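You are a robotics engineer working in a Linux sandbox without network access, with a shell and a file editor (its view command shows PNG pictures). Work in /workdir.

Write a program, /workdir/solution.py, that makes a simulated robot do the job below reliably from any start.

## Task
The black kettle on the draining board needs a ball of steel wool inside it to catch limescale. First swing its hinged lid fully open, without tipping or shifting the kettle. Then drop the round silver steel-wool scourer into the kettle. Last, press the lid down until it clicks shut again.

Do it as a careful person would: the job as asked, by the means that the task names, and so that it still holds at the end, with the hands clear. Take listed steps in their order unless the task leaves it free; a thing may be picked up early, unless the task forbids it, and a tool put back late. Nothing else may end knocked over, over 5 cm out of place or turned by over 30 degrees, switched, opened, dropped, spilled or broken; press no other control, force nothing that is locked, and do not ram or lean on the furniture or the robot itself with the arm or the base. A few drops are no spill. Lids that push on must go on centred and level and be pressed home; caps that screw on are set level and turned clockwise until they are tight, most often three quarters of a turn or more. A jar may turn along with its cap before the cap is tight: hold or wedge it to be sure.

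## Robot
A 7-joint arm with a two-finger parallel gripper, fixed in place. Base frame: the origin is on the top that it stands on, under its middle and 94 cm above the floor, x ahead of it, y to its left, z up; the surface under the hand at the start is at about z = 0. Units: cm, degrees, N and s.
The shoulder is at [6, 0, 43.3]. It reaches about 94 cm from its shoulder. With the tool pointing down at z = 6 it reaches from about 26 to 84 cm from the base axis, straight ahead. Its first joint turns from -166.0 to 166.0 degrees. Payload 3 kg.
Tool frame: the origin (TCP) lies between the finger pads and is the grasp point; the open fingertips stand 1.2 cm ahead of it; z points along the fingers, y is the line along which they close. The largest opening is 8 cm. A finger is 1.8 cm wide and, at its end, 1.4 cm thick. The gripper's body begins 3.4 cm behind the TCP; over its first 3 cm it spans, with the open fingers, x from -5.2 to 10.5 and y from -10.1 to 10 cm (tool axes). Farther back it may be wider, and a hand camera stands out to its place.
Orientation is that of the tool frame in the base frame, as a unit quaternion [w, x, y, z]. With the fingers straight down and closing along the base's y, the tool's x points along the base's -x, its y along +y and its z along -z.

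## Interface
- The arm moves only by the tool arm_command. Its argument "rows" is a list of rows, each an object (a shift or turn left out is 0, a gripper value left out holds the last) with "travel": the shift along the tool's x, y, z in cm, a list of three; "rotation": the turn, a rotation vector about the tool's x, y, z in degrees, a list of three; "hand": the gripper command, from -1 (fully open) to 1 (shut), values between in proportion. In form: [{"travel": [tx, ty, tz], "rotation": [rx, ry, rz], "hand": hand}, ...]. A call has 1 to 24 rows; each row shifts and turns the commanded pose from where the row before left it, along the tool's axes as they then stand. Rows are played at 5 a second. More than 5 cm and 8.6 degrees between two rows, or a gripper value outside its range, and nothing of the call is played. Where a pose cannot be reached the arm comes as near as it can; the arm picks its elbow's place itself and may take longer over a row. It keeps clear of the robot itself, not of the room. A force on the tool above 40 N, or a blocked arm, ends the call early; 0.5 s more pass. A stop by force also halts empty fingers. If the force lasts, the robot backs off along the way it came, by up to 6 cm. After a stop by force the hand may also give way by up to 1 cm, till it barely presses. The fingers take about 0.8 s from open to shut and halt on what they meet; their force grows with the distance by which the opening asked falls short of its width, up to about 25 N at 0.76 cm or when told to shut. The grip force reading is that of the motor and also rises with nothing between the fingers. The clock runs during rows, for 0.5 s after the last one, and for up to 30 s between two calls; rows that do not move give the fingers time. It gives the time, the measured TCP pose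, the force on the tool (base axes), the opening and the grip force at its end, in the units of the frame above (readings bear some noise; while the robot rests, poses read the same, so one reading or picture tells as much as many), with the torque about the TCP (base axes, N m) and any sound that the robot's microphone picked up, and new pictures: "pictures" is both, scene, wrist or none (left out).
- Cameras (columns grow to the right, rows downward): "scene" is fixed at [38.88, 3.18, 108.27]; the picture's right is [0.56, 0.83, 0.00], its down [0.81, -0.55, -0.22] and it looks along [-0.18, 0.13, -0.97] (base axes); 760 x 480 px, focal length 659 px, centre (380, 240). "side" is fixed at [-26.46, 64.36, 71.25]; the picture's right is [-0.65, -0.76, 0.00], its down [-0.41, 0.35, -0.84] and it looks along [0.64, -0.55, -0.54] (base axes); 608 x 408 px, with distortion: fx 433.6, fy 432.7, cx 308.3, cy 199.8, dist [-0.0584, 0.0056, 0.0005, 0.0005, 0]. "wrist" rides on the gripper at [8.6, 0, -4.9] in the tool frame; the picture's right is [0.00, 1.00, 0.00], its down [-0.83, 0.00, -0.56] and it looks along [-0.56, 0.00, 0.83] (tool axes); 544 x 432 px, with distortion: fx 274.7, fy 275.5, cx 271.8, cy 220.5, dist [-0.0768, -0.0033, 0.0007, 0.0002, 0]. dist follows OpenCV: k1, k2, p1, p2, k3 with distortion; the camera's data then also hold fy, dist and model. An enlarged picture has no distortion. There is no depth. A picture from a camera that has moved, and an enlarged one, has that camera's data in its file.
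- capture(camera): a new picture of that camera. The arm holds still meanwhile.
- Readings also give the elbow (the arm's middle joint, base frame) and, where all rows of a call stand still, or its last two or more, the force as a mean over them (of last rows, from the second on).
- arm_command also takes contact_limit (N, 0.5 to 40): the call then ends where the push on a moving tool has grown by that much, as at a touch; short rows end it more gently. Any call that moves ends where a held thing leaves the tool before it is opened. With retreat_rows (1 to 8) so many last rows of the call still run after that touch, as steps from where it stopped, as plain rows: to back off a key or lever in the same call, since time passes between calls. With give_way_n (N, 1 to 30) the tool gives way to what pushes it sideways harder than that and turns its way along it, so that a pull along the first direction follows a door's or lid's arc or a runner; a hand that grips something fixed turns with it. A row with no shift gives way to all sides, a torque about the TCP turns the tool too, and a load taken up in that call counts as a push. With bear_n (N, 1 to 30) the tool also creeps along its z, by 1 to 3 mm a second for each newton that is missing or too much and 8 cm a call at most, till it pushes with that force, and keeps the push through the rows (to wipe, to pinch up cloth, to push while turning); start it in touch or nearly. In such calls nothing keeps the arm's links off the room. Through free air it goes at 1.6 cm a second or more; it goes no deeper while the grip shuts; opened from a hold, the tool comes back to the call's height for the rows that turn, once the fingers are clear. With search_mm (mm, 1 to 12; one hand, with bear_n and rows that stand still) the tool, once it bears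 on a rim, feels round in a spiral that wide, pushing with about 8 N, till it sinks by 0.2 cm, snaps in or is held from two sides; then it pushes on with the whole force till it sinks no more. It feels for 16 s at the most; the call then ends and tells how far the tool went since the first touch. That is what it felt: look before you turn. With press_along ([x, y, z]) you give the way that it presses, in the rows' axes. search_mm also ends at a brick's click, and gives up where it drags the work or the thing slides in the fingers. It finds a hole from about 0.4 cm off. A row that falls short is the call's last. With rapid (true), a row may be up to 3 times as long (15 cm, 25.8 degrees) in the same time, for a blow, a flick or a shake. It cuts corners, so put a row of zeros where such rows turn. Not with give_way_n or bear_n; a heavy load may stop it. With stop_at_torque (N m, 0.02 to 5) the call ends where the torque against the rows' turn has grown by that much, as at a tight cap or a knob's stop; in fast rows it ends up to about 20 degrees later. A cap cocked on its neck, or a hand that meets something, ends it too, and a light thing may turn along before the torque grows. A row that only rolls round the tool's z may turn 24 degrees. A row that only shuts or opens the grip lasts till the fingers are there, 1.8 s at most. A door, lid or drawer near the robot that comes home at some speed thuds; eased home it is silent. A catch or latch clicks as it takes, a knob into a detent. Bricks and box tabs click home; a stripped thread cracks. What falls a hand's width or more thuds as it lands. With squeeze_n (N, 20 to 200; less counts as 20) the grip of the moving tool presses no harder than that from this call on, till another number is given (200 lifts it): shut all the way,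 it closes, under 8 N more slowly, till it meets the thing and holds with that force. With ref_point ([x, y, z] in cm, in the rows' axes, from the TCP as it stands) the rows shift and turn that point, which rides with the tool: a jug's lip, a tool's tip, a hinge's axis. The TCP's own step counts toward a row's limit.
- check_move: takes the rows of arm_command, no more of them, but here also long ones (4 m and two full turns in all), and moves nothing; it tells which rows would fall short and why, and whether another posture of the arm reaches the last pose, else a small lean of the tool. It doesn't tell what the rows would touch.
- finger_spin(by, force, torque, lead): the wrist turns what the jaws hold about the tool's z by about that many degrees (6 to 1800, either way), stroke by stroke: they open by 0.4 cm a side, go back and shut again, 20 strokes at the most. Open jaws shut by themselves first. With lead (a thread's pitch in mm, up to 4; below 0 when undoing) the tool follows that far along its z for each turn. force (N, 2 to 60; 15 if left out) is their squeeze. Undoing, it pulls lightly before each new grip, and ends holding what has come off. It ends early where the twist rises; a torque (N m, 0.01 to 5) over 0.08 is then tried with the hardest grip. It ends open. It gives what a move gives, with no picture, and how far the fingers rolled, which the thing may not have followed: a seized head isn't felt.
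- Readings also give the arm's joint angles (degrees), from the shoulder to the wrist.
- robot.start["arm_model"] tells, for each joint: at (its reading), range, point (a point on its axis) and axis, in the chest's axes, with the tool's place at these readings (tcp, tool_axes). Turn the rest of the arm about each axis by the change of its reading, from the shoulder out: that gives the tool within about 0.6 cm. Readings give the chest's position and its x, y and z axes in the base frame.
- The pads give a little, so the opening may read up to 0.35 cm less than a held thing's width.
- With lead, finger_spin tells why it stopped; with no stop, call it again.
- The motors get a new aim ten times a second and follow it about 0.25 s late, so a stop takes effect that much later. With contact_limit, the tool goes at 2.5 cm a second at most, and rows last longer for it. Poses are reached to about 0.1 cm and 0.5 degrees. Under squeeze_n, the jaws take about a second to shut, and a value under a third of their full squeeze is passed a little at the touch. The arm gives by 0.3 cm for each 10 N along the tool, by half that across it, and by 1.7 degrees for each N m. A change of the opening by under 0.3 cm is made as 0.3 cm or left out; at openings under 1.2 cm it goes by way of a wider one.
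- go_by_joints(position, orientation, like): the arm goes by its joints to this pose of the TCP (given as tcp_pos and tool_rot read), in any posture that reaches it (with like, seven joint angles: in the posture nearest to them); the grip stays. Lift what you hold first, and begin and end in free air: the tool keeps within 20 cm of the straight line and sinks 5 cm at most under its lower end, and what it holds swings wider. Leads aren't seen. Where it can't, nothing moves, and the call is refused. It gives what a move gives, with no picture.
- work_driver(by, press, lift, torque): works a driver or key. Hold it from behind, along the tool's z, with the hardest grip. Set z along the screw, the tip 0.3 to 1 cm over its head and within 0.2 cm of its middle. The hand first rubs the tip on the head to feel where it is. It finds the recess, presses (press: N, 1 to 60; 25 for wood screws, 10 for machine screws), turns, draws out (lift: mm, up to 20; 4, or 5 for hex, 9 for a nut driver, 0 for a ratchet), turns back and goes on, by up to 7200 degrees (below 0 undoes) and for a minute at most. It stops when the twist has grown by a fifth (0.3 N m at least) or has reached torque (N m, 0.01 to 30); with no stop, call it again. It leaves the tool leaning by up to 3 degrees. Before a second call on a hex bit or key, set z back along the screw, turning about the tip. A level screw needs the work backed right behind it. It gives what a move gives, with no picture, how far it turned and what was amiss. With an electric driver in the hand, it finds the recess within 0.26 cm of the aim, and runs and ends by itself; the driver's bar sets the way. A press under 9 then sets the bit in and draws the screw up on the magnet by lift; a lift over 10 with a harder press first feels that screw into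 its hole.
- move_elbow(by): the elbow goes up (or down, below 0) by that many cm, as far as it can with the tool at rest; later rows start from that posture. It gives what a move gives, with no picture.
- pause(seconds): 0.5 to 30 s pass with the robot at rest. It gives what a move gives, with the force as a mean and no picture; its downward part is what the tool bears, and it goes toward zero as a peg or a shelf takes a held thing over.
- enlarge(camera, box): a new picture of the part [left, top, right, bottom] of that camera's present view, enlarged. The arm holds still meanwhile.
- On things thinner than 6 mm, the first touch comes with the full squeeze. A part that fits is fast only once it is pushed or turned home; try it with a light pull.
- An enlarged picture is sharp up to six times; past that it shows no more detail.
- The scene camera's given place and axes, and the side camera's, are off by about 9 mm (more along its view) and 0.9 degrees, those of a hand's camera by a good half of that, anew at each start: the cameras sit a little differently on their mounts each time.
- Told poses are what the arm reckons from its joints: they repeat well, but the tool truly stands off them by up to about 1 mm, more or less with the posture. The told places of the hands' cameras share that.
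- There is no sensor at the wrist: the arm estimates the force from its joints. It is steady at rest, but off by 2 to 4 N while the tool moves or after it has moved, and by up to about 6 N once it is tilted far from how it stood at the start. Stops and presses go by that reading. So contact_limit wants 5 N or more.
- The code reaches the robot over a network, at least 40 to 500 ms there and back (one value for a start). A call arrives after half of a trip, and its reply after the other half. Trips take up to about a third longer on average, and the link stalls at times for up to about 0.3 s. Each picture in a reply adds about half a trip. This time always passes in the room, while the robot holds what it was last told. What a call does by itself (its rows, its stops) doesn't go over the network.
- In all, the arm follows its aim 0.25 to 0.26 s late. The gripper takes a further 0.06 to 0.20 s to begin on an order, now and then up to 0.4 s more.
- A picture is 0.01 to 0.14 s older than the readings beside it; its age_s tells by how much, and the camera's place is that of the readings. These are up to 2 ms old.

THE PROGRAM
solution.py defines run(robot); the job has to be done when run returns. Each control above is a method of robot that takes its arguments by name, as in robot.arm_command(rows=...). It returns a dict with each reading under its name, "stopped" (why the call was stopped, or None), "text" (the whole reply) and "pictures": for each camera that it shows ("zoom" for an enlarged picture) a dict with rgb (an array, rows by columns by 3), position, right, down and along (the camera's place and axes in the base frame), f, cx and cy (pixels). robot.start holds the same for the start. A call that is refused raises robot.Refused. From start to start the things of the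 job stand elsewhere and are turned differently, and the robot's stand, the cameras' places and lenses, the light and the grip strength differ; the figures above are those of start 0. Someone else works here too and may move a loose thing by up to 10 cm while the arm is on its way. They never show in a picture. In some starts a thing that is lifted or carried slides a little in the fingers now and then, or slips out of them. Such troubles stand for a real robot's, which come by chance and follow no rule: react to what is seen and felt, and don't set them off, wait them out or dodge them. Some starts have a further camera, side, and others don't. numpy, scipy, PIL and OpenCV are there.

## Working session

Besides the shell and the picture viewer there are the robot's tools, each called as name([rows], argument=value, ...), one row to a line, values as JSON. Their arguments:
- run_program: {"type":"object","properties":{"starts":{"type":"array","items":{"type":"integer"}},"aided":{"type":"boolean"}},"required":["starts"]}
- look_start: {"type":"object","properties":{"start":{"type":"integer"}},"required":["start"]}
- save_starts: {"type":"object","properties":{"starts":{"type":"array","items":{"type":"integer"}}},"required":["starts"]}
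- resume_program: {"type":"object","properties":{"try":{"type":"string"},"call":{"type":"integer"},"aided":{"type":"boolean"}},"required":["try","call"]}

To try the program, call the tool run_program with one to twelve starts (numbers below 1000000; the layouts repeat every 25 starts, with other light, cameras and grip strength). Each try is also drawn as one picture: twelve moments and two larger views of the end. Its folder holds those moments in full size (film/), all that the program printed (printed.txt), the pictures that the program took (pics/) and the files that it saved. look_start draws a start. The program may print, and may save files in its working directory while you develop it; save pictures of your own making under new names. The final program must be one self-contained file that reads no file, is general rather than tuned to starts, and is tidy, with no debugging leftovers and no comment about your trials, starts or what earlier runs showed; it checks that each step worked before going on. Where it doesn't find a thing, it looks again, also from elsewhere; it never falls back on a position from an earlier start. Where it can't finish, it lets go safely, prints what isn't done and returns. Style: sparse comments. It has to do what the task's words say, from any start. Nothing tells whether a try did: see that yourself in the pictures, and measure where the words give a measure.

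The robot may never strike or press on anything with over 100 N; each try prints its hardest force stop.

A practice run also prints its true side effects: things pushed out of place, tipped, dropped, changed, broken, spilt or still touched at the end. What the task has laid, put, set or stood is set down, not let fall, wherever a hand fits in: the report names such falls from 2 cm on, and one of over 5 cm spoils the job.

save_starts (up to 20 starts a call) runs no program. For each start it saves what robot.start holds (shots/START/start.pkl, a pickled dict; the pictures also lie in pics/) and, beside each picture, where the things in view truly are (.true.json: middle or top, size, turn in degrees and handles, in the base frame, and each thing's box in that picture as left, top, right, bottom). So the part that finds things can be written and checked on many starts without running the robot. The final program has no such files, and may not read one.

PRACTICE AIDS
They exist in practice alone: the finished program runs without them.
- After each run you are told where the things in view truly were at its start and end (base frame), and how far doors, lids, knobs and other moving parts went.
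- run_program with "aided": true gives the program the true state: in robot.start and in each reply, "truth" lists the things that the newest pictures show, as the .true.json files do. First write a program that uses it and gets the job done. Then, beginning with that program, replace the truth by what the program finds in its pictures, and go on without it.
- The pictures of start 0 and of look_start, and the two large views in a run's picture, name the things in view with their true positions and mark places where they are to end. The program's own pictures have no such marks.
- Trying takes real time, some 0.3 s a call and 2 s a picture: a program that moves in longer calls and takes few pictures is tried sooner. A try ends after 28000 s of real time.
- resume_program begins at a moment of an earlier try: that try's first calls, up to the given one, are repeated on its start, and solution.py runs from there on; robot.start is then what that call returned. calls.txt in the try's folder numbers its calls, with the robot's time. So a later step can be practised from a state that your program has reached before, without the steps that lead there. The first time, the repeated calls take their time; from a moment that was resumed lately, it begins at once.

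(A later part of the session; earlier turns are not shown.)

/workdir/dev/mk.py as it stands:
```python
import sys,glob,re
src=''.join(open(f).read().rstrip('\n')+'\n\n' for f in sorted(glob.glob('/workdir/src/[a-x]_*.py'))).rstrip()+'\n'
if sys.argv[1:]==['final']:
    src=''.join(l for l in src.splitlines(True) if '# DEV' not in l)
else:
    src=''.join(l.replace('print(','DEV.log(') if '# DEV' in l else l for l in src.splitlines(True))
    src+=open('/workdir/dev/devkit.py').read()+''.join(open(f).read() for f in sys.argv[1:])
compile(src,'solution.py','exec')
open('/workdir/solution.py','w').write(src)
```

```bash
cd /workdir; cat src/e_kettle.py src/f_find.py; cat dev/devkit.py dev/lg.sh dev/sm.sh dev/sub.py
```

```text
# ---------------------------------------------------------------- the kettle

BOTTLE_RADIUS, BOTTLE_HEIGHT = 4.2, 22.0
RIM_HEIGHT = 19.6
HINGE = np.array([6.15, 0.0, 19.9])
KNOB = np.array([-1.3, 0.0, 22.2])
OPEN, AJAR, RESTING = 82.0, 10.0, 4.0              # the lid: against its stop, nearly down, just above its catch
LID = np.array([5.85, 19.95, -4.25])               # radius, height, x of the straight front edge
LID_LAYERS = np.array([[5.2, 19.2, -3.7], [5.85, 19.8, -4.25], [5.75, 20.1, -4.2], [4.4, 20.5, -3.05]])
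BODY = np.array([[7.85, 2.0], [5.9, 19.3]])       # radius and height at the foot and under the rim
MOUTH = np.array([[5.55, 19.6]])
SPOUT = np.array([[-4.5, 3.25, 19.6], [-5.3, 2.35, 19.6], [-6.8, 1.3, 19.6], [-7.5, 0.5, 19.6]])
HANDLE = np.array([[7.05, 17.85], [9.85, 18.15], [11.7, 17.1], [12.25, 15.45], [12.6, 6.6], [11.15, 4.7], [8.35, 3.9]])
HANDLE_RADIUS = 1.1


def ring(radius, height, angles):
    """Points on a level circle, with their tangents and outward directions."""
    out = heading(np.array(angles, float))
    return radius * out + height * UP, np.cross(UP, out), out


def chain(corners, count):
    """Points and tangents along a line through the corners."""
    shares = (np.arange(count) + 0.5)[:, None] / count
    points = np.vstack([a + shares * (b - a) for a, b in zip(corners, corners[1:])])
    return points, np.repeat(unit(np.diff(corners, axis=0)), count, axis=0)


def edge_normals(sight, along, out):
    """Directions square to an edge and to the line of sight, on the side of `out`."""
    normals = unit(np.cross(along, sight))
    return normals * np.where((normals * out).sum(1, keepdims=True) < 0, -1, 1)


class Kettle:
    """Its own frame has x towards the handle and the origin under the middle of the lid."""

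    def __init__(self, x, y, yaw, lid=0.0):
        self.origin, self.yaw, self.lid = np.array([x, y, 0.0]), yaw, lid
        self.axes = turn(yaw * UP)

    @property
    def state(self):
        return np.array([*self.origin[:2], self.yaw, self.lid])

    def with_lid(self, angle):
        return Kettle(*self.state[:3], float(np.clip(angle, 0, OPEN)))

    def place(self, points):
        return self.origin + np.asarray(points) @ self.axes.T

    def knob(self, angle):
        return self.place(HINGE + turn([0, angle, 0]) @ (KNOB - HINGE))

    def distance(self, points):
        local = (points - self.origin) @ self.axes
        body = pillar_distance(local, np.zeros(2), np.interp(local[..., 2], [2, RIM_HEIGHT], [7.8, 6.1]), RIM_HEIGHT)
        on_lid = HINGE + (local - HINGE) @ turn([0, self.lid, 0])
        return np.minimum.reduce([
            body, box_distance(local, [0, -1.5, 2], [13.9, 1.5, 19.4]),
            box_distance(local, [-8.3, -2, 14], [0, 2, RIM_HEIGHT]),
            pillar_distance(local, 11 * heading(-62.0), 2.2, 3.2),
            np.maximum(pillar_distance(on_lid, np.zeros(2), LID[0], 20.7),
                       np.maximum(RIM_HEIGHT - on_lid[..., 2], LID[2] - on_lid[..., 0])),
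            np.linalg.norm(on_lid - KNOB, axis=-1) - 1.2])

    def cover(self):
        """Balls that stand for it where it hides other things."""
        shape = np.vstack([balls([0, 0, 3], [0, 0, 9], 6.3, 3), balls([0, 0, 12], [0, 0, 17], 5.4, 3),
                           balls([11, 0, 5], [11, 0, 17], 2.0, 6), [[-6, 0, 18, 2.0]]])
        lid = HINGE + turn([0, self.lid, 0]) @ (LID[1] * UP - HINGE)
        return self.place(np.vstack([shape[:, :3], lid])), np.r_[shape[:, 3], 4.5 if self.lid > 30 else 1.0]

    def lid_edge(self, eye):
        """Points, tangents and outward directions of the lid's edge. Once it is raised, its thickness shows."""
        swing, layers = turn([0, self.lid, 0]), []
        for radius, height, front in LID_LAYERS if self.lid > 30 else [LID]:
            reach = np.degrees(np.arccos(LID[2] / LID[0]))
            arc = ring(radius, height, np.linspace(-reach, reach, 48))
            ends = arc[0][[-1, 0]] * [0, 1, 1] + [front, 0, 0]
            layers.append([np.vstack(v) for v in zip(arc, chain(ends, 12) + (np.tile([-1.0, 0, 0], (12, 1)),))])
        points, along, out = (np.array(v) for v in zip(*layers))
        points, along, out = HINGE + (points - HINGE) @ swing.T, along[0] @ swing.T, out[0] @ swing.T
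        outermost = (points * edge_normals(points.mean(0) - eye, along, out)).sum(-1).argmax(0)
        return points[outermost, np.arange(len(along))], along, out

    def parts(self, eye):
        """Points and outward normals of each part's edge, as seen from `eye`."""
        eye, sides = (eye - self.origin) @ self.axes, (-1, 1)
        parts = {"lid": self.lid_edge(eye),
                 "foot": ring(*BODY[0], np.arange(0, 360, 10)),
                 "mouth": ring(*MOUTH[0], np.outer(sides, np.linspace(30, 125, 16)).ravel())}
        slope = (BODY[0, 0] - BODY[1, 0]) / (BODY[1, 1] - BODY[0, 1])
        spread = np.degrees(np.arccos(np.clip((BODY[0, 0] - slope * (eye[2] - BODY[0, 1])) / np.hypot(*eye[:2]), -1, 1)))
        flanks = []
        for side in sides:
            out = heading(bearing(eye) + side * spread)
            flanks.append(chain(BODY[:, :1] * out + BODY[:, 1:] * UP, 12) + (np.tile(out, (12, 1)),))
        parts["flank"] = [np.vstack(v) for v in zip(*flanks)]
        spout, along = chain(np.vstack([SPOUT, SPOUT[::-1] * [1, -1, 1]]), 3)
        parts["spout"] = spout, along, np.cross(along, UP)
        middle, along = chain(np.insert(HANDLE, 1, 0, axis=1), 4)
        across = unit(np.cross(along, middle - eye))
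        offset = HANDLE_RADIUS * across
        parts["handle"] = np.vstack([middle + offset, middle - offset]), np.vstack([along] * 2), np.vstack([across, -across])
        return {name: (self.place(points), edge_normals(points - eye, along, out) @ self.axes.T)
                for name, (points, along, out) in parts.items()}

    def outline(self, view):
        """All edge points with their normals, and which of them `view` should show as dark to bright."""
        parts = self.parts(view.position)
        pixels = {name: view.project(points) for name, (points, _) in parts.items()}
        rim = view.project(self.place(np.vstack([ring(*BODY[1], np.arange(0, 360, 15))[0], [-8.2, 0, RIM_HEIGHT]])))
        lid, dark = np.zeros((2,) + view.grey.shape, np.uint8)
        tube = pixels["handle"].reshape(2, -1, 2)
        hulls = [np.vstack([pixels["foot"], rim[:-1]]), rim, pixels["lid"]]
        for hull in hulls + [tube[:, k:k + 2].reshape(4, 2) for k in range(tube.shape[1] - 1)]:
            cv2.fillConvexPoly(dark, cv2.convexHull((hull * 8).astype(np.int32)), 1, shift=3)
        cv2.fillConvexPoly(lid, cv2.convexHull((pixels["lid"] * 8).astype(np.int32)), 1, shift=3)
        shown = []
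        for name, (points, normals) in parts.items():
            cover = lid if name in ("mouth", "spout") else dark
            free = sample(cover, view.project(points + 0.35 * normals)) == 0
            if name == "mouth":
                free &= self.lid > 30
            shown.append(free)
        return *(np.vstack(v) for v in zip(*parts.values())), np.concatenate(shown)

    def points(self, view):
        return np.vstack([points for points, _ in self.parts(view.position).values()])


def match_kettle(views, kettles, half):
    """Slides each of the kettles over a square and returns those that suit the views best, the best first."""
    shifts, matches = grid(np.zeros(3), half, 0.7).reshape(-1, 1, 3), []
    for kettle in kettles:
        scores = 0
        for view in views:
            points, normals, shown = kettle.outline(view)
            strength, seen = contrast(view, points[shown] + shifts, normals[shown], 0.6)
            scores = scores + (strength - 0.35 * seen).sum(1)
        matches.append((scores.max(), Kettle(*kettle.state + np.r_[shifts[np.argmax(scores), 0, :2], 0, 0])))
    return [kettle for _, kettle in sorted(matches, key=lambda match: -match[0])]


def fit_kettle(views, kettle, mount, free_mount, free_lid, reaches=(12, 8, 5, 3, 2.5, 2.5)):
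    """Fits the kettle's outline to the edges in hand camera views.

    Returns the kettle, the camera's mount and the share of the outline that lies on an edge in each view.
    """
    start = np.r_[kettle.state, mount]
    sigma = np.r_[5, 5, 20, 10 * free_lid, np.array([0.4, 0.4, 0.6, 0.5, 0.5, 0.5]) * free_mount]
    free, values = np.flatnonzero(sigma), start.copy()
    zooms = [max(1.0, 22 / np.linalg.norm(view.position - kettle.place(RIM_HEIGHT * UP))) for view in views]
    for reach in reaches:
        found, visible = [], []
        for view, zoom in zip(views, zooms):
            points, normals, shown = Kettle(*values[:4]).outline(view.remount(values[4:]))
            edges, outward, good, seen = edges_near(view, points, normals, round(2 * reach * zoom) / 2)
            found.append((view, edges, outward / zoom, good & shown))
            visible.append(max((seen & shown).sum(), 25))

        def misses(trial):
            model = Kettle(*trial[:4])
            return [((view.remount(trial[4:]).project(model.points(view)) - edges) * outward).sum(1)[use]
                    for view, edges, outward, use in found]

        miss = np.concatenate(misses(values))
        jac = np.stack([(np.concatenate(misses(values + 0.01 * np.eye(10)[k])) - miss) / 0.01 for k in free], 1)
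        step, prior = np.zeros(len(free)), 1 / sigma[free] ** 2
        for _ in range(5):
            weights = 0.3 / (1 + ((miss + jac @ step) / (0.25 * reach)) ** 2) ** 2
            step = -np.linalg.solve(jac.T * weights @ jac + np.diag(prior),
                                    jac.T @ (weights * miss) + prior * (values - start)[free])
        values[free] += step
    shares = np.array([(abs(miss) < 1.2).sum() for miss in misses(values)]) / visible
    for view in views:
        view.remount(mount)
    return Kettle(*values[:4]), values[4:], shares

# ---------------------------------------------------------------- searching the top

SCOURER = np.array([3.6, 3.6, 1.9])
SCOURER_HEIGHT = 1.8


def summed(views, places, score, slack):
    """Adds up the views' scores of each place, each with the slack that its camera's error calls for."""
    cell = np.linalg.norm(places[0, 1] - places[0, 0])
    total = np.zeros(places.shape[:2], np.float32)
    for view in views:
        inside = sample(view.mask, view.project(places)) + sample(view.mask, view.project(places + 10 * UP)) > 0
        own = np.zeros_like(total)
        if inside.any():
            own[inside] = score(view, places[inside])
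        size = 1 + 2 * int(slack * (1 if view.on_hand else 2) / cell + 0.5)
        total += 0.7 * cv2.dilate(own, np.ones((size, size), np.uint8)) + 0.3 * own
    return total


def peaks(places, scores, apart, least, count):
    places, scores, found = places.reshape(-1, 3), scores.ravel().copy(), []
    while len(found) < count and scores.max() > least:
        found.append((places[np.argmax(scores)], float(scores.max())))
        scores[np.linalg.norm(places - found[-1][0], axis=1) < apart] = -np.inf
    return found


def dark_within(view, image, inner, outer, full):
    """How evenly outlines (place, point) are darker inside than outside: above 0 for a match."""
    inner, outer = view.project(inner), view.project(outer)
    seen = (sample(view.mask, inner) > 0.9) & (sample(view.mask, outer) > 0.9)
    darker = np.clip((sample(image, outer) - sample(image, inner)) / full, -1, 1)
    return ((darker - 0.4) * seen).mean(-1)


def kettle_score(view, places):
    out, eye = heading(np.arange(0.0, 360, 18)), view.position - places
    facing = eye @ out.T + 0.11 * eye[:, 2:] > BODY[0, 0]
    rings = np.where(facing[..., None], BODY[0, 0] * out + BODY[0, 1] * UP, LID[0] * out + LID[1] * UP)
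    side = unit(np.cross(UP, eye))[:, None]
    flanks = np.concatenate([s * r * side + z * UP for s in (-1, 1) for r, z in ((7.3, 7), (6.6, 13))], 1)
    edge = np.concatenate([rings, flanks], 1)
    out = 1.6 * unit(edge * [1, 1, 0])
    return dark_within(view, view.log, places[:, None] + edge - out, places[:, None] + edge + out, 0.6)


def scourer_match(view, centres, width=0.25, count=16):
    """The scourer is darker and more finely patterned than what lies round it."""
    sight = unit((view.position - centres) / SCOURER)
    across = unit(np.cross(sight, view.axes[0]))[:, None]
    around = heading(np.arange(0, 360, 360 / count))
    edge = (around[:, :1] * across + around[:, 1:2] * np.cross(sight[:, None], across)) * SCOURER
    image = view.log - 15 * np.minimum(view.texture, 0.1)
    return dark_within(view, image, centres[:, None] + (1 - width) * edge, centres[:, None] + (1 + width) * edge, 1.2)


def scourer_score(view, places):
    return scourer_match(view, places + SCOURER_HEIGHT * UP)


def bottle_score(view, places):
    """The washing-up liquid is violet, and darker than the top."""
    red, green, blue = np.log(blur(view.rgb.astype(np.float32), 1.2) + 20).transpose(2, 0, 1)
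    tint = blue + 0.5 * red - 1.5 * green
    side = unit(np.cross(UP, view.position - places))[:, None]
    axis = places[:, None] + np.outer([2, 4.5, 7, 9.5], UP)
    inner = view.project(np.concatenate([axis - 1.2 * side, axis + 1.2 * side], 1))
    outer = view.project(np.concatenate([axis - 5.0 * side, axis + 5.0 * side], 1))
    seen = (sample(view.mask, inner) > 0.9) & (sample(view.mask, outer) > 0.9)
    violet = np.clip((sample(tint, inner) - sample(tint, outer)) / 0.25, -0.3, 1)
    darker = np.clip((sample(view.log, outer) - sample(view.log, inner)) / 0.5, -0.3, 1)
    both = ((0.7 * violet + 0.3 * darker - 0.25) * seen).reshape(-1, 2, 4).mean(2)
    return (both.min(1) + both.mean(1)) / 2


def wire_texture(view, centre):
    """The median strength of fine pattern on the top of a scourer at `centre`."""
    pixels = view.project(centre + np.vstack([ring(radius, 1.0, np.arange(0, 360, 10))[0] for radius in (1.8, 2.3, 2.8)]))
    return float(np.median(sample(view.texture, pixels) * (sample(view.mask, pixels) > 0.9)))


def fit_scourer(views, guess, half):
    """The middle of the scourer near `guess`, and how well the worst of the views bears it out."""
    best = np.array(guess, float)
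    for span, cell, widths in ((half, 0.5, (0.25,)), (0.8, 0.1, (0.1, 0.18, 0.28))):
        centres = grid(best, span, cell).reshape(-1, 3) + best[2] * UP
        scores = np.mean([scourer_match(view, centres, width, 32) for view in views for width in widths], 0)
        best = centres[scores >= scores.max() - 0.02].mean(0)
    return best, min(scourer_match(view, best[None])[0] for view in views), min(wire_texture(view, best) for view in views)

import pickle, time, sys
class Dev:
    T={}; shots=[]; lines=[]; aided=False
    def log(s,*a): s.lines.append(' '.join(str(x) for x in a))
    def things(s,r):
        t=r.get('truth') or []
        if isinstance(t,dict): t=t.get('things',t)
        s.T.update({x['name']:x for x in t})
    def begin(s,robot): s.things(robot.start); s.robot=robot
    def gap(s,planner,values): return [round(float(e[3]),1) for e in planner.leaders if np.allclose(e[1][:-1],values)][0]
    def shot(s,arm,cam,r):
        s.things(r); k=arm.planner.room.kettle; s.log('  shot',len(s.shots),cam,arm.reading['clock']) if 0 else None
        s.shots.append(dict(tag=len(s.lines),cam=cam,pic=r['pictures'][cam],reading={k:v for k,v in arm.reading.items() if k not in('pictures','truth')},truth=dict(s.T),mount=arm.mount,load=arm.load,kettle=None if k is None else k.state))
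    def truth(s,n): return f"{s.T.get(n,{}).get('centre')} #{len(s.shots)-1}"
    def kettle_error(s,k):
        if 'kettle lid' not in s.T or 'kettle' not in s.T: return f'#{len(s.shots)-1}'
        return f"err {((k.place(HINGE)-s.T['kettle lid']['pivot'])@k.axes)[:2].round(2)} {wrap(k.yaw-s.T['kettle']['yaw']):.1f} lid {s.T['kettle lid']['now']} #{len(s.shots)-1}"
    def end(s,job):
        s.log('cpu',round(time.process_time()),'clock',job.arm.reading['clock'],'pictures',len(s.shots))
        open('log.txt','w').write('\n'.join(s.lines)+'\n')
        pickle.dump(dict(start=dict(s.robot.start),shots=s.shots),open('shots.pkl','wb'))
DEV=Dev()
#!/bin/bash
grep -vE "^(tcp_pos|tool_rot|contact_f|wrist_t|gripper_w|grip_f|elbow|chest)" /workdir/runs/$1/log.txt | sed -E 's/np.float64//g; s/array//g; s/ +/ /g; s/[()]//g' | cut -c1-${2:-190}
#!/bin/bash
# anomalies of all tries of a run
for d in /workdir/runs/$1_*; do r=$(basename $d); echo "--- $r $(cat $d/printed.txt | head -3)"; /workdir/dev/lg.sh $r 170 | awk '/HOP|FAIL|REFUS|NO ROUTE|left the tool|stopped/ {print; next} /^plan plan_pick/ {p++} /^plan/ && !/1.5, 1.2$/ {t=t" "$2":"$(NF-2)"/"$NF} /^kettle fit/ {k++} /^search scourer/ {s++} /^cpu/ {print "fits",k,"searches",s,"picks",p,"tight:",t,$0}'; done
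def sub(f,*pairs):
    f='/workdir/src/'+f; s=open(f).read()
    for a,b in zip(pairs[::2],pairs[1::2]):
        assert s.count(a)==1,(f,a,s.count(a)); s=s.replace(a,b)
    open(f,'w').write(s)
def between(f,a,b):
    s=open('/workdir/src/'+f).read(); i=s.index(a); return s[i:s.index(b,i)]
```

```bash
cd /workdir; dev/lg.sh 019_start130; echo ======; dev/lg.sh 019_start149 | sed -n '/== dropping/,/grasp/p'; echo =====; dev/lg.sh 019_start134 | sed -n '/== dropping/,/inside/p'
```

```text
walls [44.8, 38.2, 5, 134.8, 20.0, 0, -135.2, 20.0, 0, -45.2, 44.9, 48]
limits [45, 42.9, 135, 24.0, -135, 24.0, -45, 44.9]
search kettle [[39.5, -2.8, 0. ], [73.3, 38.5, 0. ], [55.8, 58.5, 0. ]]
near [[40.51, -3.76, 0. ], 0.5497048497200012]
limits [45, 42.9, 135, 24.0, -135, 24.0, -45, 44.9]
near [[40.51, -3.76, 0. ], 0.5251107811927795]
limits [45, 42.9, 135, 24.0, -135, 24.0, -45, 44.9]
near [[40.51, -2.76, 0. ], 0.4707390367984772]
limits [45, 42.9, 135, 24.0, -135, 24.0, -45, 44.9]
near [[41.51, -3.76, 0. ], 0.46300578117370605]
limits [45, 42.9, 135, 24.0, -135, 24.0, -45, 44.9]
kettle fit [ 40.73 -2.81 189.61 0. ] [ 0.46 0.18 0.32 0.19 -0.38 0.04] [0.88 0.81 0.8 0.83] err [ 0.03 -0.07] -0.4 lid -0.0 #6
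limits [45, 42.9, 135, 24.0, -135, 24.0, -45, 44.9]
walls [44.8, 52.2, 18, 134.8, 20.0, 0, -135.2, 20.0, 0, -45.2, 44.8, 295]
limits [45, 49.9, -135, 24.0, -45, 44.8]
== opening the lid 18.5
plan plan_swing [ 1.804e+02 -5.500e+00 8.300e+01 2.000e-01 1.000e-01] [-71. -64. 73. 160. 71. 69. -63.] 2.3 1.5, 1.2
 HOP OFF 2.8 [-69.7, -59.3, 71.8, 160.2, 67.7, 64.4, -61.5] [-71. -64. 73. 160. 71. 69. -63.]
in place [ 0.05 0.02 -0.23 0. ] [0.79] err [-0.02 -0.1 ] -0.6 lid -0.0 #7
in place [-0.02 0.01 0.5 0. ] [0.81] err [-0.01 -0.06] -0.1 lid -0.0 #8
knob 2.29 [ 0.4 -1.9 2.1] [-79. -54. 89. 159. 81. 54. -68.]
 arc 2.29 [3.8 1.6 2.7] [ 0.07 -0. 0.1 ] [-61. -64. 68. 171. 63. 68. -61.]
 HOP OFF 1.7 [-55.5, -43.0, 39.1, 149.4, 24.9, 80.5, -26.6] [-59. -45. 42. 149. 27. 81. -29.]
in place [-0.07 0.02 -0.11 -0.01] [0.91] err [ 0.06 -0.1 ] -0.2 lid 82.0 #9
inside [ 0.1 -0.2 6.5] -0.42 0.006 [15.7, 28.3, 1.8] #9
== dropping the scourer in 50.8
search scourer [[51.8, 28.5, 0. ], [15.8, 27.7, 0. ], [-39., -15., 0.]]
bottles [[50.8, 25.5, 0. ], 2.56, [53.8, 32.5, 0. ], 0.5] [51.0, 27.9, 10.2] #9
limits [45, 65.0, -135, 24.0, -45, 44.8]
scourer [51.38 29.83 1.8 ] 0.16 0.029 [15.7, 28.3, 1.8] #10
scourer [54.45 30.43 1.8 ] 0.0 0.039 [15.7, 28.3, 1.8] #10
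bottles [[51.8, 26.5, 0. ], 2.35] [51.0, 27.9, 10.2] #10
limits [45, 66.4, -135, 24.0, -45, 44.8]
scourer [50.04 31.09 1.8 ] 0.2 0.022 [15.7, 28.3, 1.8] #11
scourer [49.03 31.47 1.8 ] 0.07 0.021 [15.7, 28.3, 1.8] #11
search scourer [[15.8, 27.7, 0. ]]
bottles [[50.8, 26.7, 0. ], 2.45] [51.0, 27.9, 10.2] #11
limits [45, 65.9, -135, 24.0, -45, 44.8]
scourer [15.58 28.45 1.8 ] 0.6 0.121 [15.7, 28.3, 1.8] #12
limits [45, 65.9, -135, 24.0, -45, 44.8]
bottles [[51.6, 26.4, 0. ], 2.19] [51.0, 27.9, 10.2] #12
limits [45, 66.3, -135, 24.0, -45, 44.8]
scourer [15.55 28.48 1.8 ] 0.6 0.104 [15.7, 28.3, 1.8] #13
limits [45, 66.3, -135, 24.0, -45, 44.8]
scourer [15.56 28.47 1.8 ] 0.6 0.103 [15.7, 28.3, 1.8] #13
bottles [[51.6, 26.5, 0. ], 2.01] [51.0, 27.9, 10.2] #13
limits [45, 66.2, -135, 24.0, -45, 44.8]
plan plan_pick [-138.9 -18. -4.2 -0.2 32.9 2.2 0. -4.8 0.4] [ 69. -16. -5. 150. 4. 69. -160.] 2.8 1.5, 1.2
scourer [15.62 28.29 1.8 ] 0.56 0.114 [15.7, 28.3, 1.8] #14
scourer [15.67 28.3 1.8 ] 0.57 0.116 [15.7, 28.3, 1.8] #15
scourer [15.75 28.38 1.8 ] 0.59 0.131 [15.7, 28.3, 1.8] #16
scourer [15.98 28.56 1.8 ] 0.57 0.147 [15.7, 28.3, 1.8] #17
 STOP/HEARD stopped in row 12: the force on the tool changed by as much as was asked; the commanded pose now lies on the row's line, as far along as the tool got None [16.08, 28.63, 2.15] [1
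 SLIDE FAILED [-0.03650807 -0.03927401 -0.05978827] [ 66. 37. 4. 151. 12. 10. -165.] []
grasp 4.74 [16.08 28.66 2.15] [ 66. 37. 4. 151. 12. 10. -165.] [ 69. 37. 3. 151. 19. 11. -169.]
plan plan_drop [147. -27.6 8.7 25.1] [-62. -25. 62. 139. 6. 78. 11.] 3.4 1.5, 1.2
in place [ 0.05 -0.1 0.28 0.8 ] [0.85] err [0.03 0.03] 0.0 lid 82.0 #18
in place [-0.06 0.1 -0.34 0.07] [0.87] err [ 0.07 -0.11] -0.3 lid 82.0 #19
inside [0.5 2. 6.5] 0.6 0.162 [40.5, -4.9, 5.9] #19
== pressing the lid shut 107.5
plan plan_swing [180.1 -10.2 81.1 0.5 0. ] [-68. -83. 59. 166. 59. 90. -66.] 2.4 1.5, 1.2
in place [ 0.03 -0.02 0.31 0.13] [0.82] err [ 0.04 -0.05] 0.0 lid 82.0 #20
in place [0.03 0. 0.02 0.7 ] [0.77] err [ 0.02 -0.05] 0.0 lid 82.0 #21
knob 2.29 [1.3 1. 1.8] [-67. -81. 75. 170. 74. 84. -68.]
 arc 2.29 [-0.7 2. 0. ] [ 0.03 -0.08 -0.05] [-77. -77. 90. 161. 95. 74. -70.]
plan plan_press [-17. -0.4 -0. ] [ -4. -23. -0. 161. -0. 41. 13.] 4.6 1.5, 1.2
 HOP OFF 1.7 [-51.3, -43.6, 53.3, 159.9, 38.2, 54.1, -12.2] [-54. -46. 56. 160. 41. 56. -14.]
in place [ 0.18 -0.04 0.51 0. ] [0.76] err [ 0.02 -0.06] -0.4 lid 2.9 #22
 press [-0.03 -0.04 0.88] [0.5 0.4 0.9]
 press [-0.05 -0.03 0.75] [0.5 0.7 0.3]
 press [-0.05 -0.04 0.65] [1. 0.2 0. ]
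 press [0.06 0.04 0.54] [0. 0.4 1.2]
 press [0.06 0.01 0.45] [-0.6 0.4 1.5]
 press [0.06 0.02 0.38] [-0.2 0.4 3.7]
 press [ 0.02 -0.01 0.34] [0.5 0.2 5.9]
 press [0.04 0.01 0.3 ] [-0.1 0.6 7.1]
 press [0.04 0.01 0.28] [-0.4 0.5 7.9]
 press [0.09 0.02 0.22] [-0.7 0.9 8.7]
 press [0.1 0.02 0.18] [0.9 2.7 9.6]
 press [0.12 0.01 0.1 ] [ 1.1 3.2 10. ]
 STOP/HEARD None click [42.32, -2.58, 23.9] [0.7, 3.1, 10.2] 0.0
 press [ 0.14 -0. 0. ] [ 0.7 3.1 10.2]
cpu 27 clock 165.2 pictures 23
======
== dropping the scourer in 71.4
search scourer [[46.5, 40.5, 0. ], [33.7, 21.8, 0. ], [34.5, 62.3, 0. ]]
bottles [[44.5, 39.5, 0. ], 0.49, [19.5, 15.5, 0. ], 0.29] None #20
search scourer [[33.7, 21.8, 0. ], [34.5, 62.3, 0. ], [31.5, 9. , 0. ]]
bottles [[43.7, 39.8, 0. ], 0.53] None #20
scourer [33.19 19.68 1.8 ] 0.2 0.166 [33.2, 20.5, 1.8] #21
scourer [33.19 19.68 1.8 ] 0.2 0.166 [33.2, 20.5, 1.8] #21
bottles [[31.7, 7.8, 0. ], 0.43] None #21
scourer [33.02 20.11 1.8 ] 0.52 0.115 [33.2, 20.5, 1.8] #22
limits [45, 60.6, -135, 46.9, -45, 44.3]
bottles [[31. , 5.1, 0. ], 0.72] None #22
scourer [33.21 20.62 1.8 ] 0.6 0.144 [33.2, 20.5, 1.8] #23
limits [45, 61.1, -135, 46.9, -45, 44.3]
scourer [33.13 20.4 1.8 ] 0.49 0.113 [33.2, 20.5, 1.8] #23
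bottles [[31.1, 5.4, 0. ], 0.7] [32.1, 9.1, 10.2] #23
plan plan_pick [36.5 11.4 1. 0.1 32.4 -4.2 4.1 -0.7 -0.3] [ 64. -21. -18. 155. -6. 56. 15.] 4.3 1.5, 1.2
scourer [33.28 20.54 1.8 ] 0.6 0.126 [33.2, 20.5, 1.8] #24
scourer [33.28 20.57 1.8 ] 0.6 0.14 [33.2, 20.5, 1.8] #25
scourer [33.32 20.59 1.8 ] 0.6 0.145 [33.2, 20.5, 1.8] #26
scourer [33.18 20.53 1.8 ] 0.6 0.141 [33.2, 20.5, 1.8] #27
grasp 4.22 [33.34 20.66 2.05] [ 48. 38. -4. 147. 28. 6. -20.] [ 49. 39. -4. 147. 32. 7. -23.]
=====
== dropping the scourer in 45.9
search scourer [[ 27.8, -29.2, 0. ], [31.5, 0. , 0. ], [87.8, 29.2, 0. ]]
bottles [[30.8, -1.2, 0. ], 1.48, [35.8, 3.8, 0. ], 0.45, [ 24.8, -29.2, 0. ], 0.34] [31.7, 0.3, 10.2] #9
limits [45, 32.0, -135, 42.6, -45, 45.1]
scourer [ 27.97 -29.37 1.8 ] 0.58 0.124 [27.8, -29.1, 1.8] #10
limits [45, 32.0, -135, 42.6, -45, 45.1]
bottles [[30. , -0.4, 0. ], 1.04, [ 26. , -29.4, 0. ], 0.35, [36. , 3.6, 0. ], 0.33] [31.7, 0.3, 10.2] #10
limits [45, 32.0, -135, 42.6, -45, 45.1]
scourer [ 28.03 -29.26 1.8 ] 0.6 0.129 [27.8, -29.1, 1.8] #11
limits [45, 32.0, -135, 42.6, -45, 45.1]
scourer [ 28. -29.33 1.8 ] 0.58 0.123 [27.8, -29.1, 1.8] #11
bottles [[31. , -2.3, 0. ], 1.06, [ 26. , -29.3, 0. ], 0.44, [35. , 3.7, 0. ], 0.35] [31.7, 0.3, 10.2] #11
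limits [45, 31.4, -135, 42.6, -45, 45.1]
plan plan_pick [-36.6 -20.1 -14. -0.7 32.8 5. 6.9 5.4 -25. ] [-11. -42. -56. 168. 11. 42. -34.] 1.2 1.5, 1.2
scourer [ 28.2 -29. 1.8] 0.41 0.128 [27.8, -29.1, 1.8] #12
scourer [ 27.9 -29.12 1.8 ] 0.58 0.123 [27.8, -29.1, 1.8] #13
scourer [ 27.83 -29.14 1.8 ] 0.57 0.133 [27.8, -29.1, 1.8] #14
scourer [ 27.5 -28.84 1.8 ] 0.59 0.154 [27.8, -29.1, 1.8] #15
grasp 5.05 [ 26.9 -28.47 2.88] [ 69. -58. -141. 155. 17. -28. -69.] [ 70. -58. -141. 154. 18. -28. -69.]
 STOP/HEARD stopped in row 6: the held thing left the tool; the commanded pose is now the measured one None [24.69, -28.37, 7.6] [0.0, 0.0, 0.5] 0.62
 SLIDE FAILED [ 0.00993385 0.04416258 -0.15053457] [ 62. -47. -136. 162. 18. -23. -67.] []
search scourer [[ 26.2, -19.5, 0. ], [ 9. , 39.8, 0. ], [19.5, -9. , 0. ]]
bottles [] [31.7, 0.3, 10.2] #18
scourer [ 25.65 -21.1 1.8 ] 0.6 0.144 [25.8, -21.1, 1.8] #19
limits [45, 31.4, -135, 42.6, -45, 45.1]
bottles [[33.6, 1.9, 0. ], 0.28] [31.7, 0.3, 10.2] #19
scourer [ 25.74 -21.06 1.8 ] 0.6 0.159 [25.8, -21.1, 1.8] #20
limits [45, 31.4, -135, 42.6, -45, 45.1]
scourer [ 25.68 -21.1 1.8 ] 0.6 0.142 [25.8, -21.1, 1.8] #20
bottles [[33.7, 1.9, 0. ], 0.27] [31.7, 0.3, 10.2] #20
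plan plan_pick [-64.2 5. -8.4 0.7 30.6 -5.8 -4.5 -0.2 6.6] [-94. -35. 35. 167. 27. 52. -20.] 2.9 1.5, 1.2
scourer [ 25.81 -20.98 1.8 ] 0.6 0.156 [25.8, -21.1, 1.8] #21
scourer [ 25.7 -21.1 1.8] 0.6 0.149 [25.8, -21.1, 1.8] #22
scourer [ 25.71 -21.14 1.8 ] 0.6 0.143 [25.8, -21.1, 1.8] #23
scourer [ 25.8 -21.15 1.8 ] 0.6 0.131 [25.8, -21.1, 1.8] #24
grasp 5.18 [ 26.11 -21.82 2.38] [-73. 42. 19. 159. 13. -16. -6.] [-71. 41. 16. 159. 6. -15. -0.]
plan plan_drop [-180. 1.9 -3.7 26.5] [ -98. -42. 6. 165. 2. 60. -157.] 3.4 1.5, 1.2
 HOP OFF 1.6 [-94.4, -41.2, 1.7, 164.8, -1.6, 59.8, -154.2] [ -98. -42. 6. 165. 2. 60. -157.]
in place [ 0.01 -0.03 -0.09 0.09] [0.84] err [-0.03 -0.02] -0.2 lid 81.8 #25
 STOP/HEARD None thud [3.46, -30.41, 26.51] [0.6, 0.3, -0.6] 7.94
in place [-0.01 0.04 0.01 0.03] [0.89] err [-0.06 -0.04] -0.2 lid 81.8 #26
inside [-0.5 1.2 6.5] 0.6 0.141 [4.4, -31.2, 5.9] #26
```

```bash
cd /workdir/dev; cp -r ../src /tmp/src_bak_019; python3 mk.py final; cd ..; wc -l solution.py; awk 'length>120 {print FILENAME":"FNR": "length": "$0}' solution.py; python3 -m pyflakes solution.py 2>&1 | head; python3 -m pycodestyle --version 2>&1 | head -1; grep -n "DEV\|sys\.\|print(" solution.py
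```

```text
1456 solution.py
solution.py:389: 121:         spread = np.degrees(np.arccos(np.clip((BODY[0, 0] - slope * (eye[2] - BODY[0, 1])) / np.hypot(*eye[:2]), -1, 1)))
solution.py:400: 125:         parts["handle"] = np.vstack([middle + offset, middle - offset]), np.vstack([along] * 2), np.vstack([across, -across])
solution.py:555: 122:     pixels = view.project(centre + np.vstack([ring(radius, 1.0, np.arange(0, 360, 10))[0] for radius in (1.8, 2.3, 2.8)]))
solution.py:566: 123:     return best, min(scourer_match(view, best[None])[0] for view in views), min(wire_texture(view, best) for view in views)
solution.py:656: 122:         return np.maximum(beyond, 0) + 3 * np.maximum(np.linalg.norm(kin.forward(joints)[0] - positions, axis=1) - 0.2, 0)
solution.py:674: 122:         """The gaps to each thing and to the robot itself, along a new last axis. `load` is the radius of what is held."""
solution.py:715: 130:                 through = totals + costs(np.tile(nodes, (len(layer), 1)), np.repeat(layer, len(nodes), 0)).reshape(len(layer), -1)
solution.py:788: 121:             pool = sorted(leaders + list(zip(costs, trials, postures, np.where(over > 0, -1, gaps))), key=lambda p: p[0])
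solution.py:857: 123:             if not (self.note(self.robot.arm_command(rows=rows[k:k + 24], **options)) and self.is_at(*ends[k:k + 24][-1])):
solution.py:896: 124:         """Takes the tool straight to a pose, with the joints ending near `posture`, and keeps the way for climbing back."""
solution.py:899: 121:         for step in self.kinematics.solve(joints + shares * (posture - joints), position + shares * (pose[0] - position),
solution.py:957: 125:     axes = kettle.axes @ about(1, angle) @ about(2, twist) @ about(1, shut + (opened - shut) * angle / OPEN) @ tool_axes(0.0)
solution.py:1024: 124:         return drop_path(planner.room.kettle, yaw, pitch, roll, height), 0.9 * height + (pitch / 25) ** 2 + (roll / 20) ** 2
solution.py:1026: 126:     return planner.best_paths(joints, [(-180, 180), (-35, 15), (-25, 25), (22.3, 29)], paths_of, 8.0, "scourer", SCOURER_LOAD)
solution.py:1069: 122:         """Draws the hand in and up, within the space that the arm already takes, for views that show the wall's depth."""
solution.py:1150: 121:             view = self.look_at(place + 17 * UP, 24, 20, views[-3:]) or self.look_at(place + 10 * UP, 48, 45, views[-3:])
solution.py:1166: 126:                 kettle, mount, shares = fit_kettle(views[-wanted:], trial, self.arm.mount, not self.calibrated, trial.lid > 0)
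solution.py:1180: 122:         kettle, _, shares = fit_kettle([view or self.look()], known, self.arm.mount, False, known.lid > AJAR, (5, 3, 2.5))
python3.13: No module named pyflakes
python3.13: No module named pycodestyle
1455:        print(f"Not done: {', '.join(steps)} ({trouble}).")
```

```bash
cd /workdir; cat > dev/unused.py <<'E'
import ast,re,collections
src=open('/workdir/solution.py').read(); tree=ast.parse(src)
loads=collections.Counter(); defs=set()
for n in ast.walk(tree):
    if isinstance(n,ast.Name):
        (loads.update([n.id]) if isinstance(n.ctx,ast.Load) else defs.add(n.id))
    elif isinstance(n,ast.Attribute):
        (loads.update([n.attr]) if isinstance(n.ctx,ast.Load) else defs.add(n.attr))
    elif isinstance(n,(ast.FunctionDef,ast.ClassDef)): defs.add(n.name)
    elif isinstance(n,ast.alias): defs.add((n.asname or n.name).split('.')[0])
print('never used',sorted(d for d in defs if not loads[d]))
top={n.name for n in tree.body if isinstance(n,(ast.FunctionDef,ast.ClassDef))}
for f in ast.walk(tree):
    if isinstance(f,ast.FunctionDef):
        st={n.id for n in ast.walk(f) if isinstance(n,ast.Name) and isinstance(n.ctx,ast.Store)}|{a.arg for a in f.args.args}
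        ld={n.id for n in ast.walk(f) if isinstance(n,ast.Name) and isinstance(n.ctx,ast.Load)}
        if st-ld-{'_','self'}: print('unused in',f.name,st-ld-{'_','self'})
        if st&top: print('shadows in',f.name,st&top)
E
python3 dev/unused.py
```

```text
never used ['_', '__init__', 'run']
shadows in wall_agreement {'grid'}
unused in look_inside {'centre'}
```

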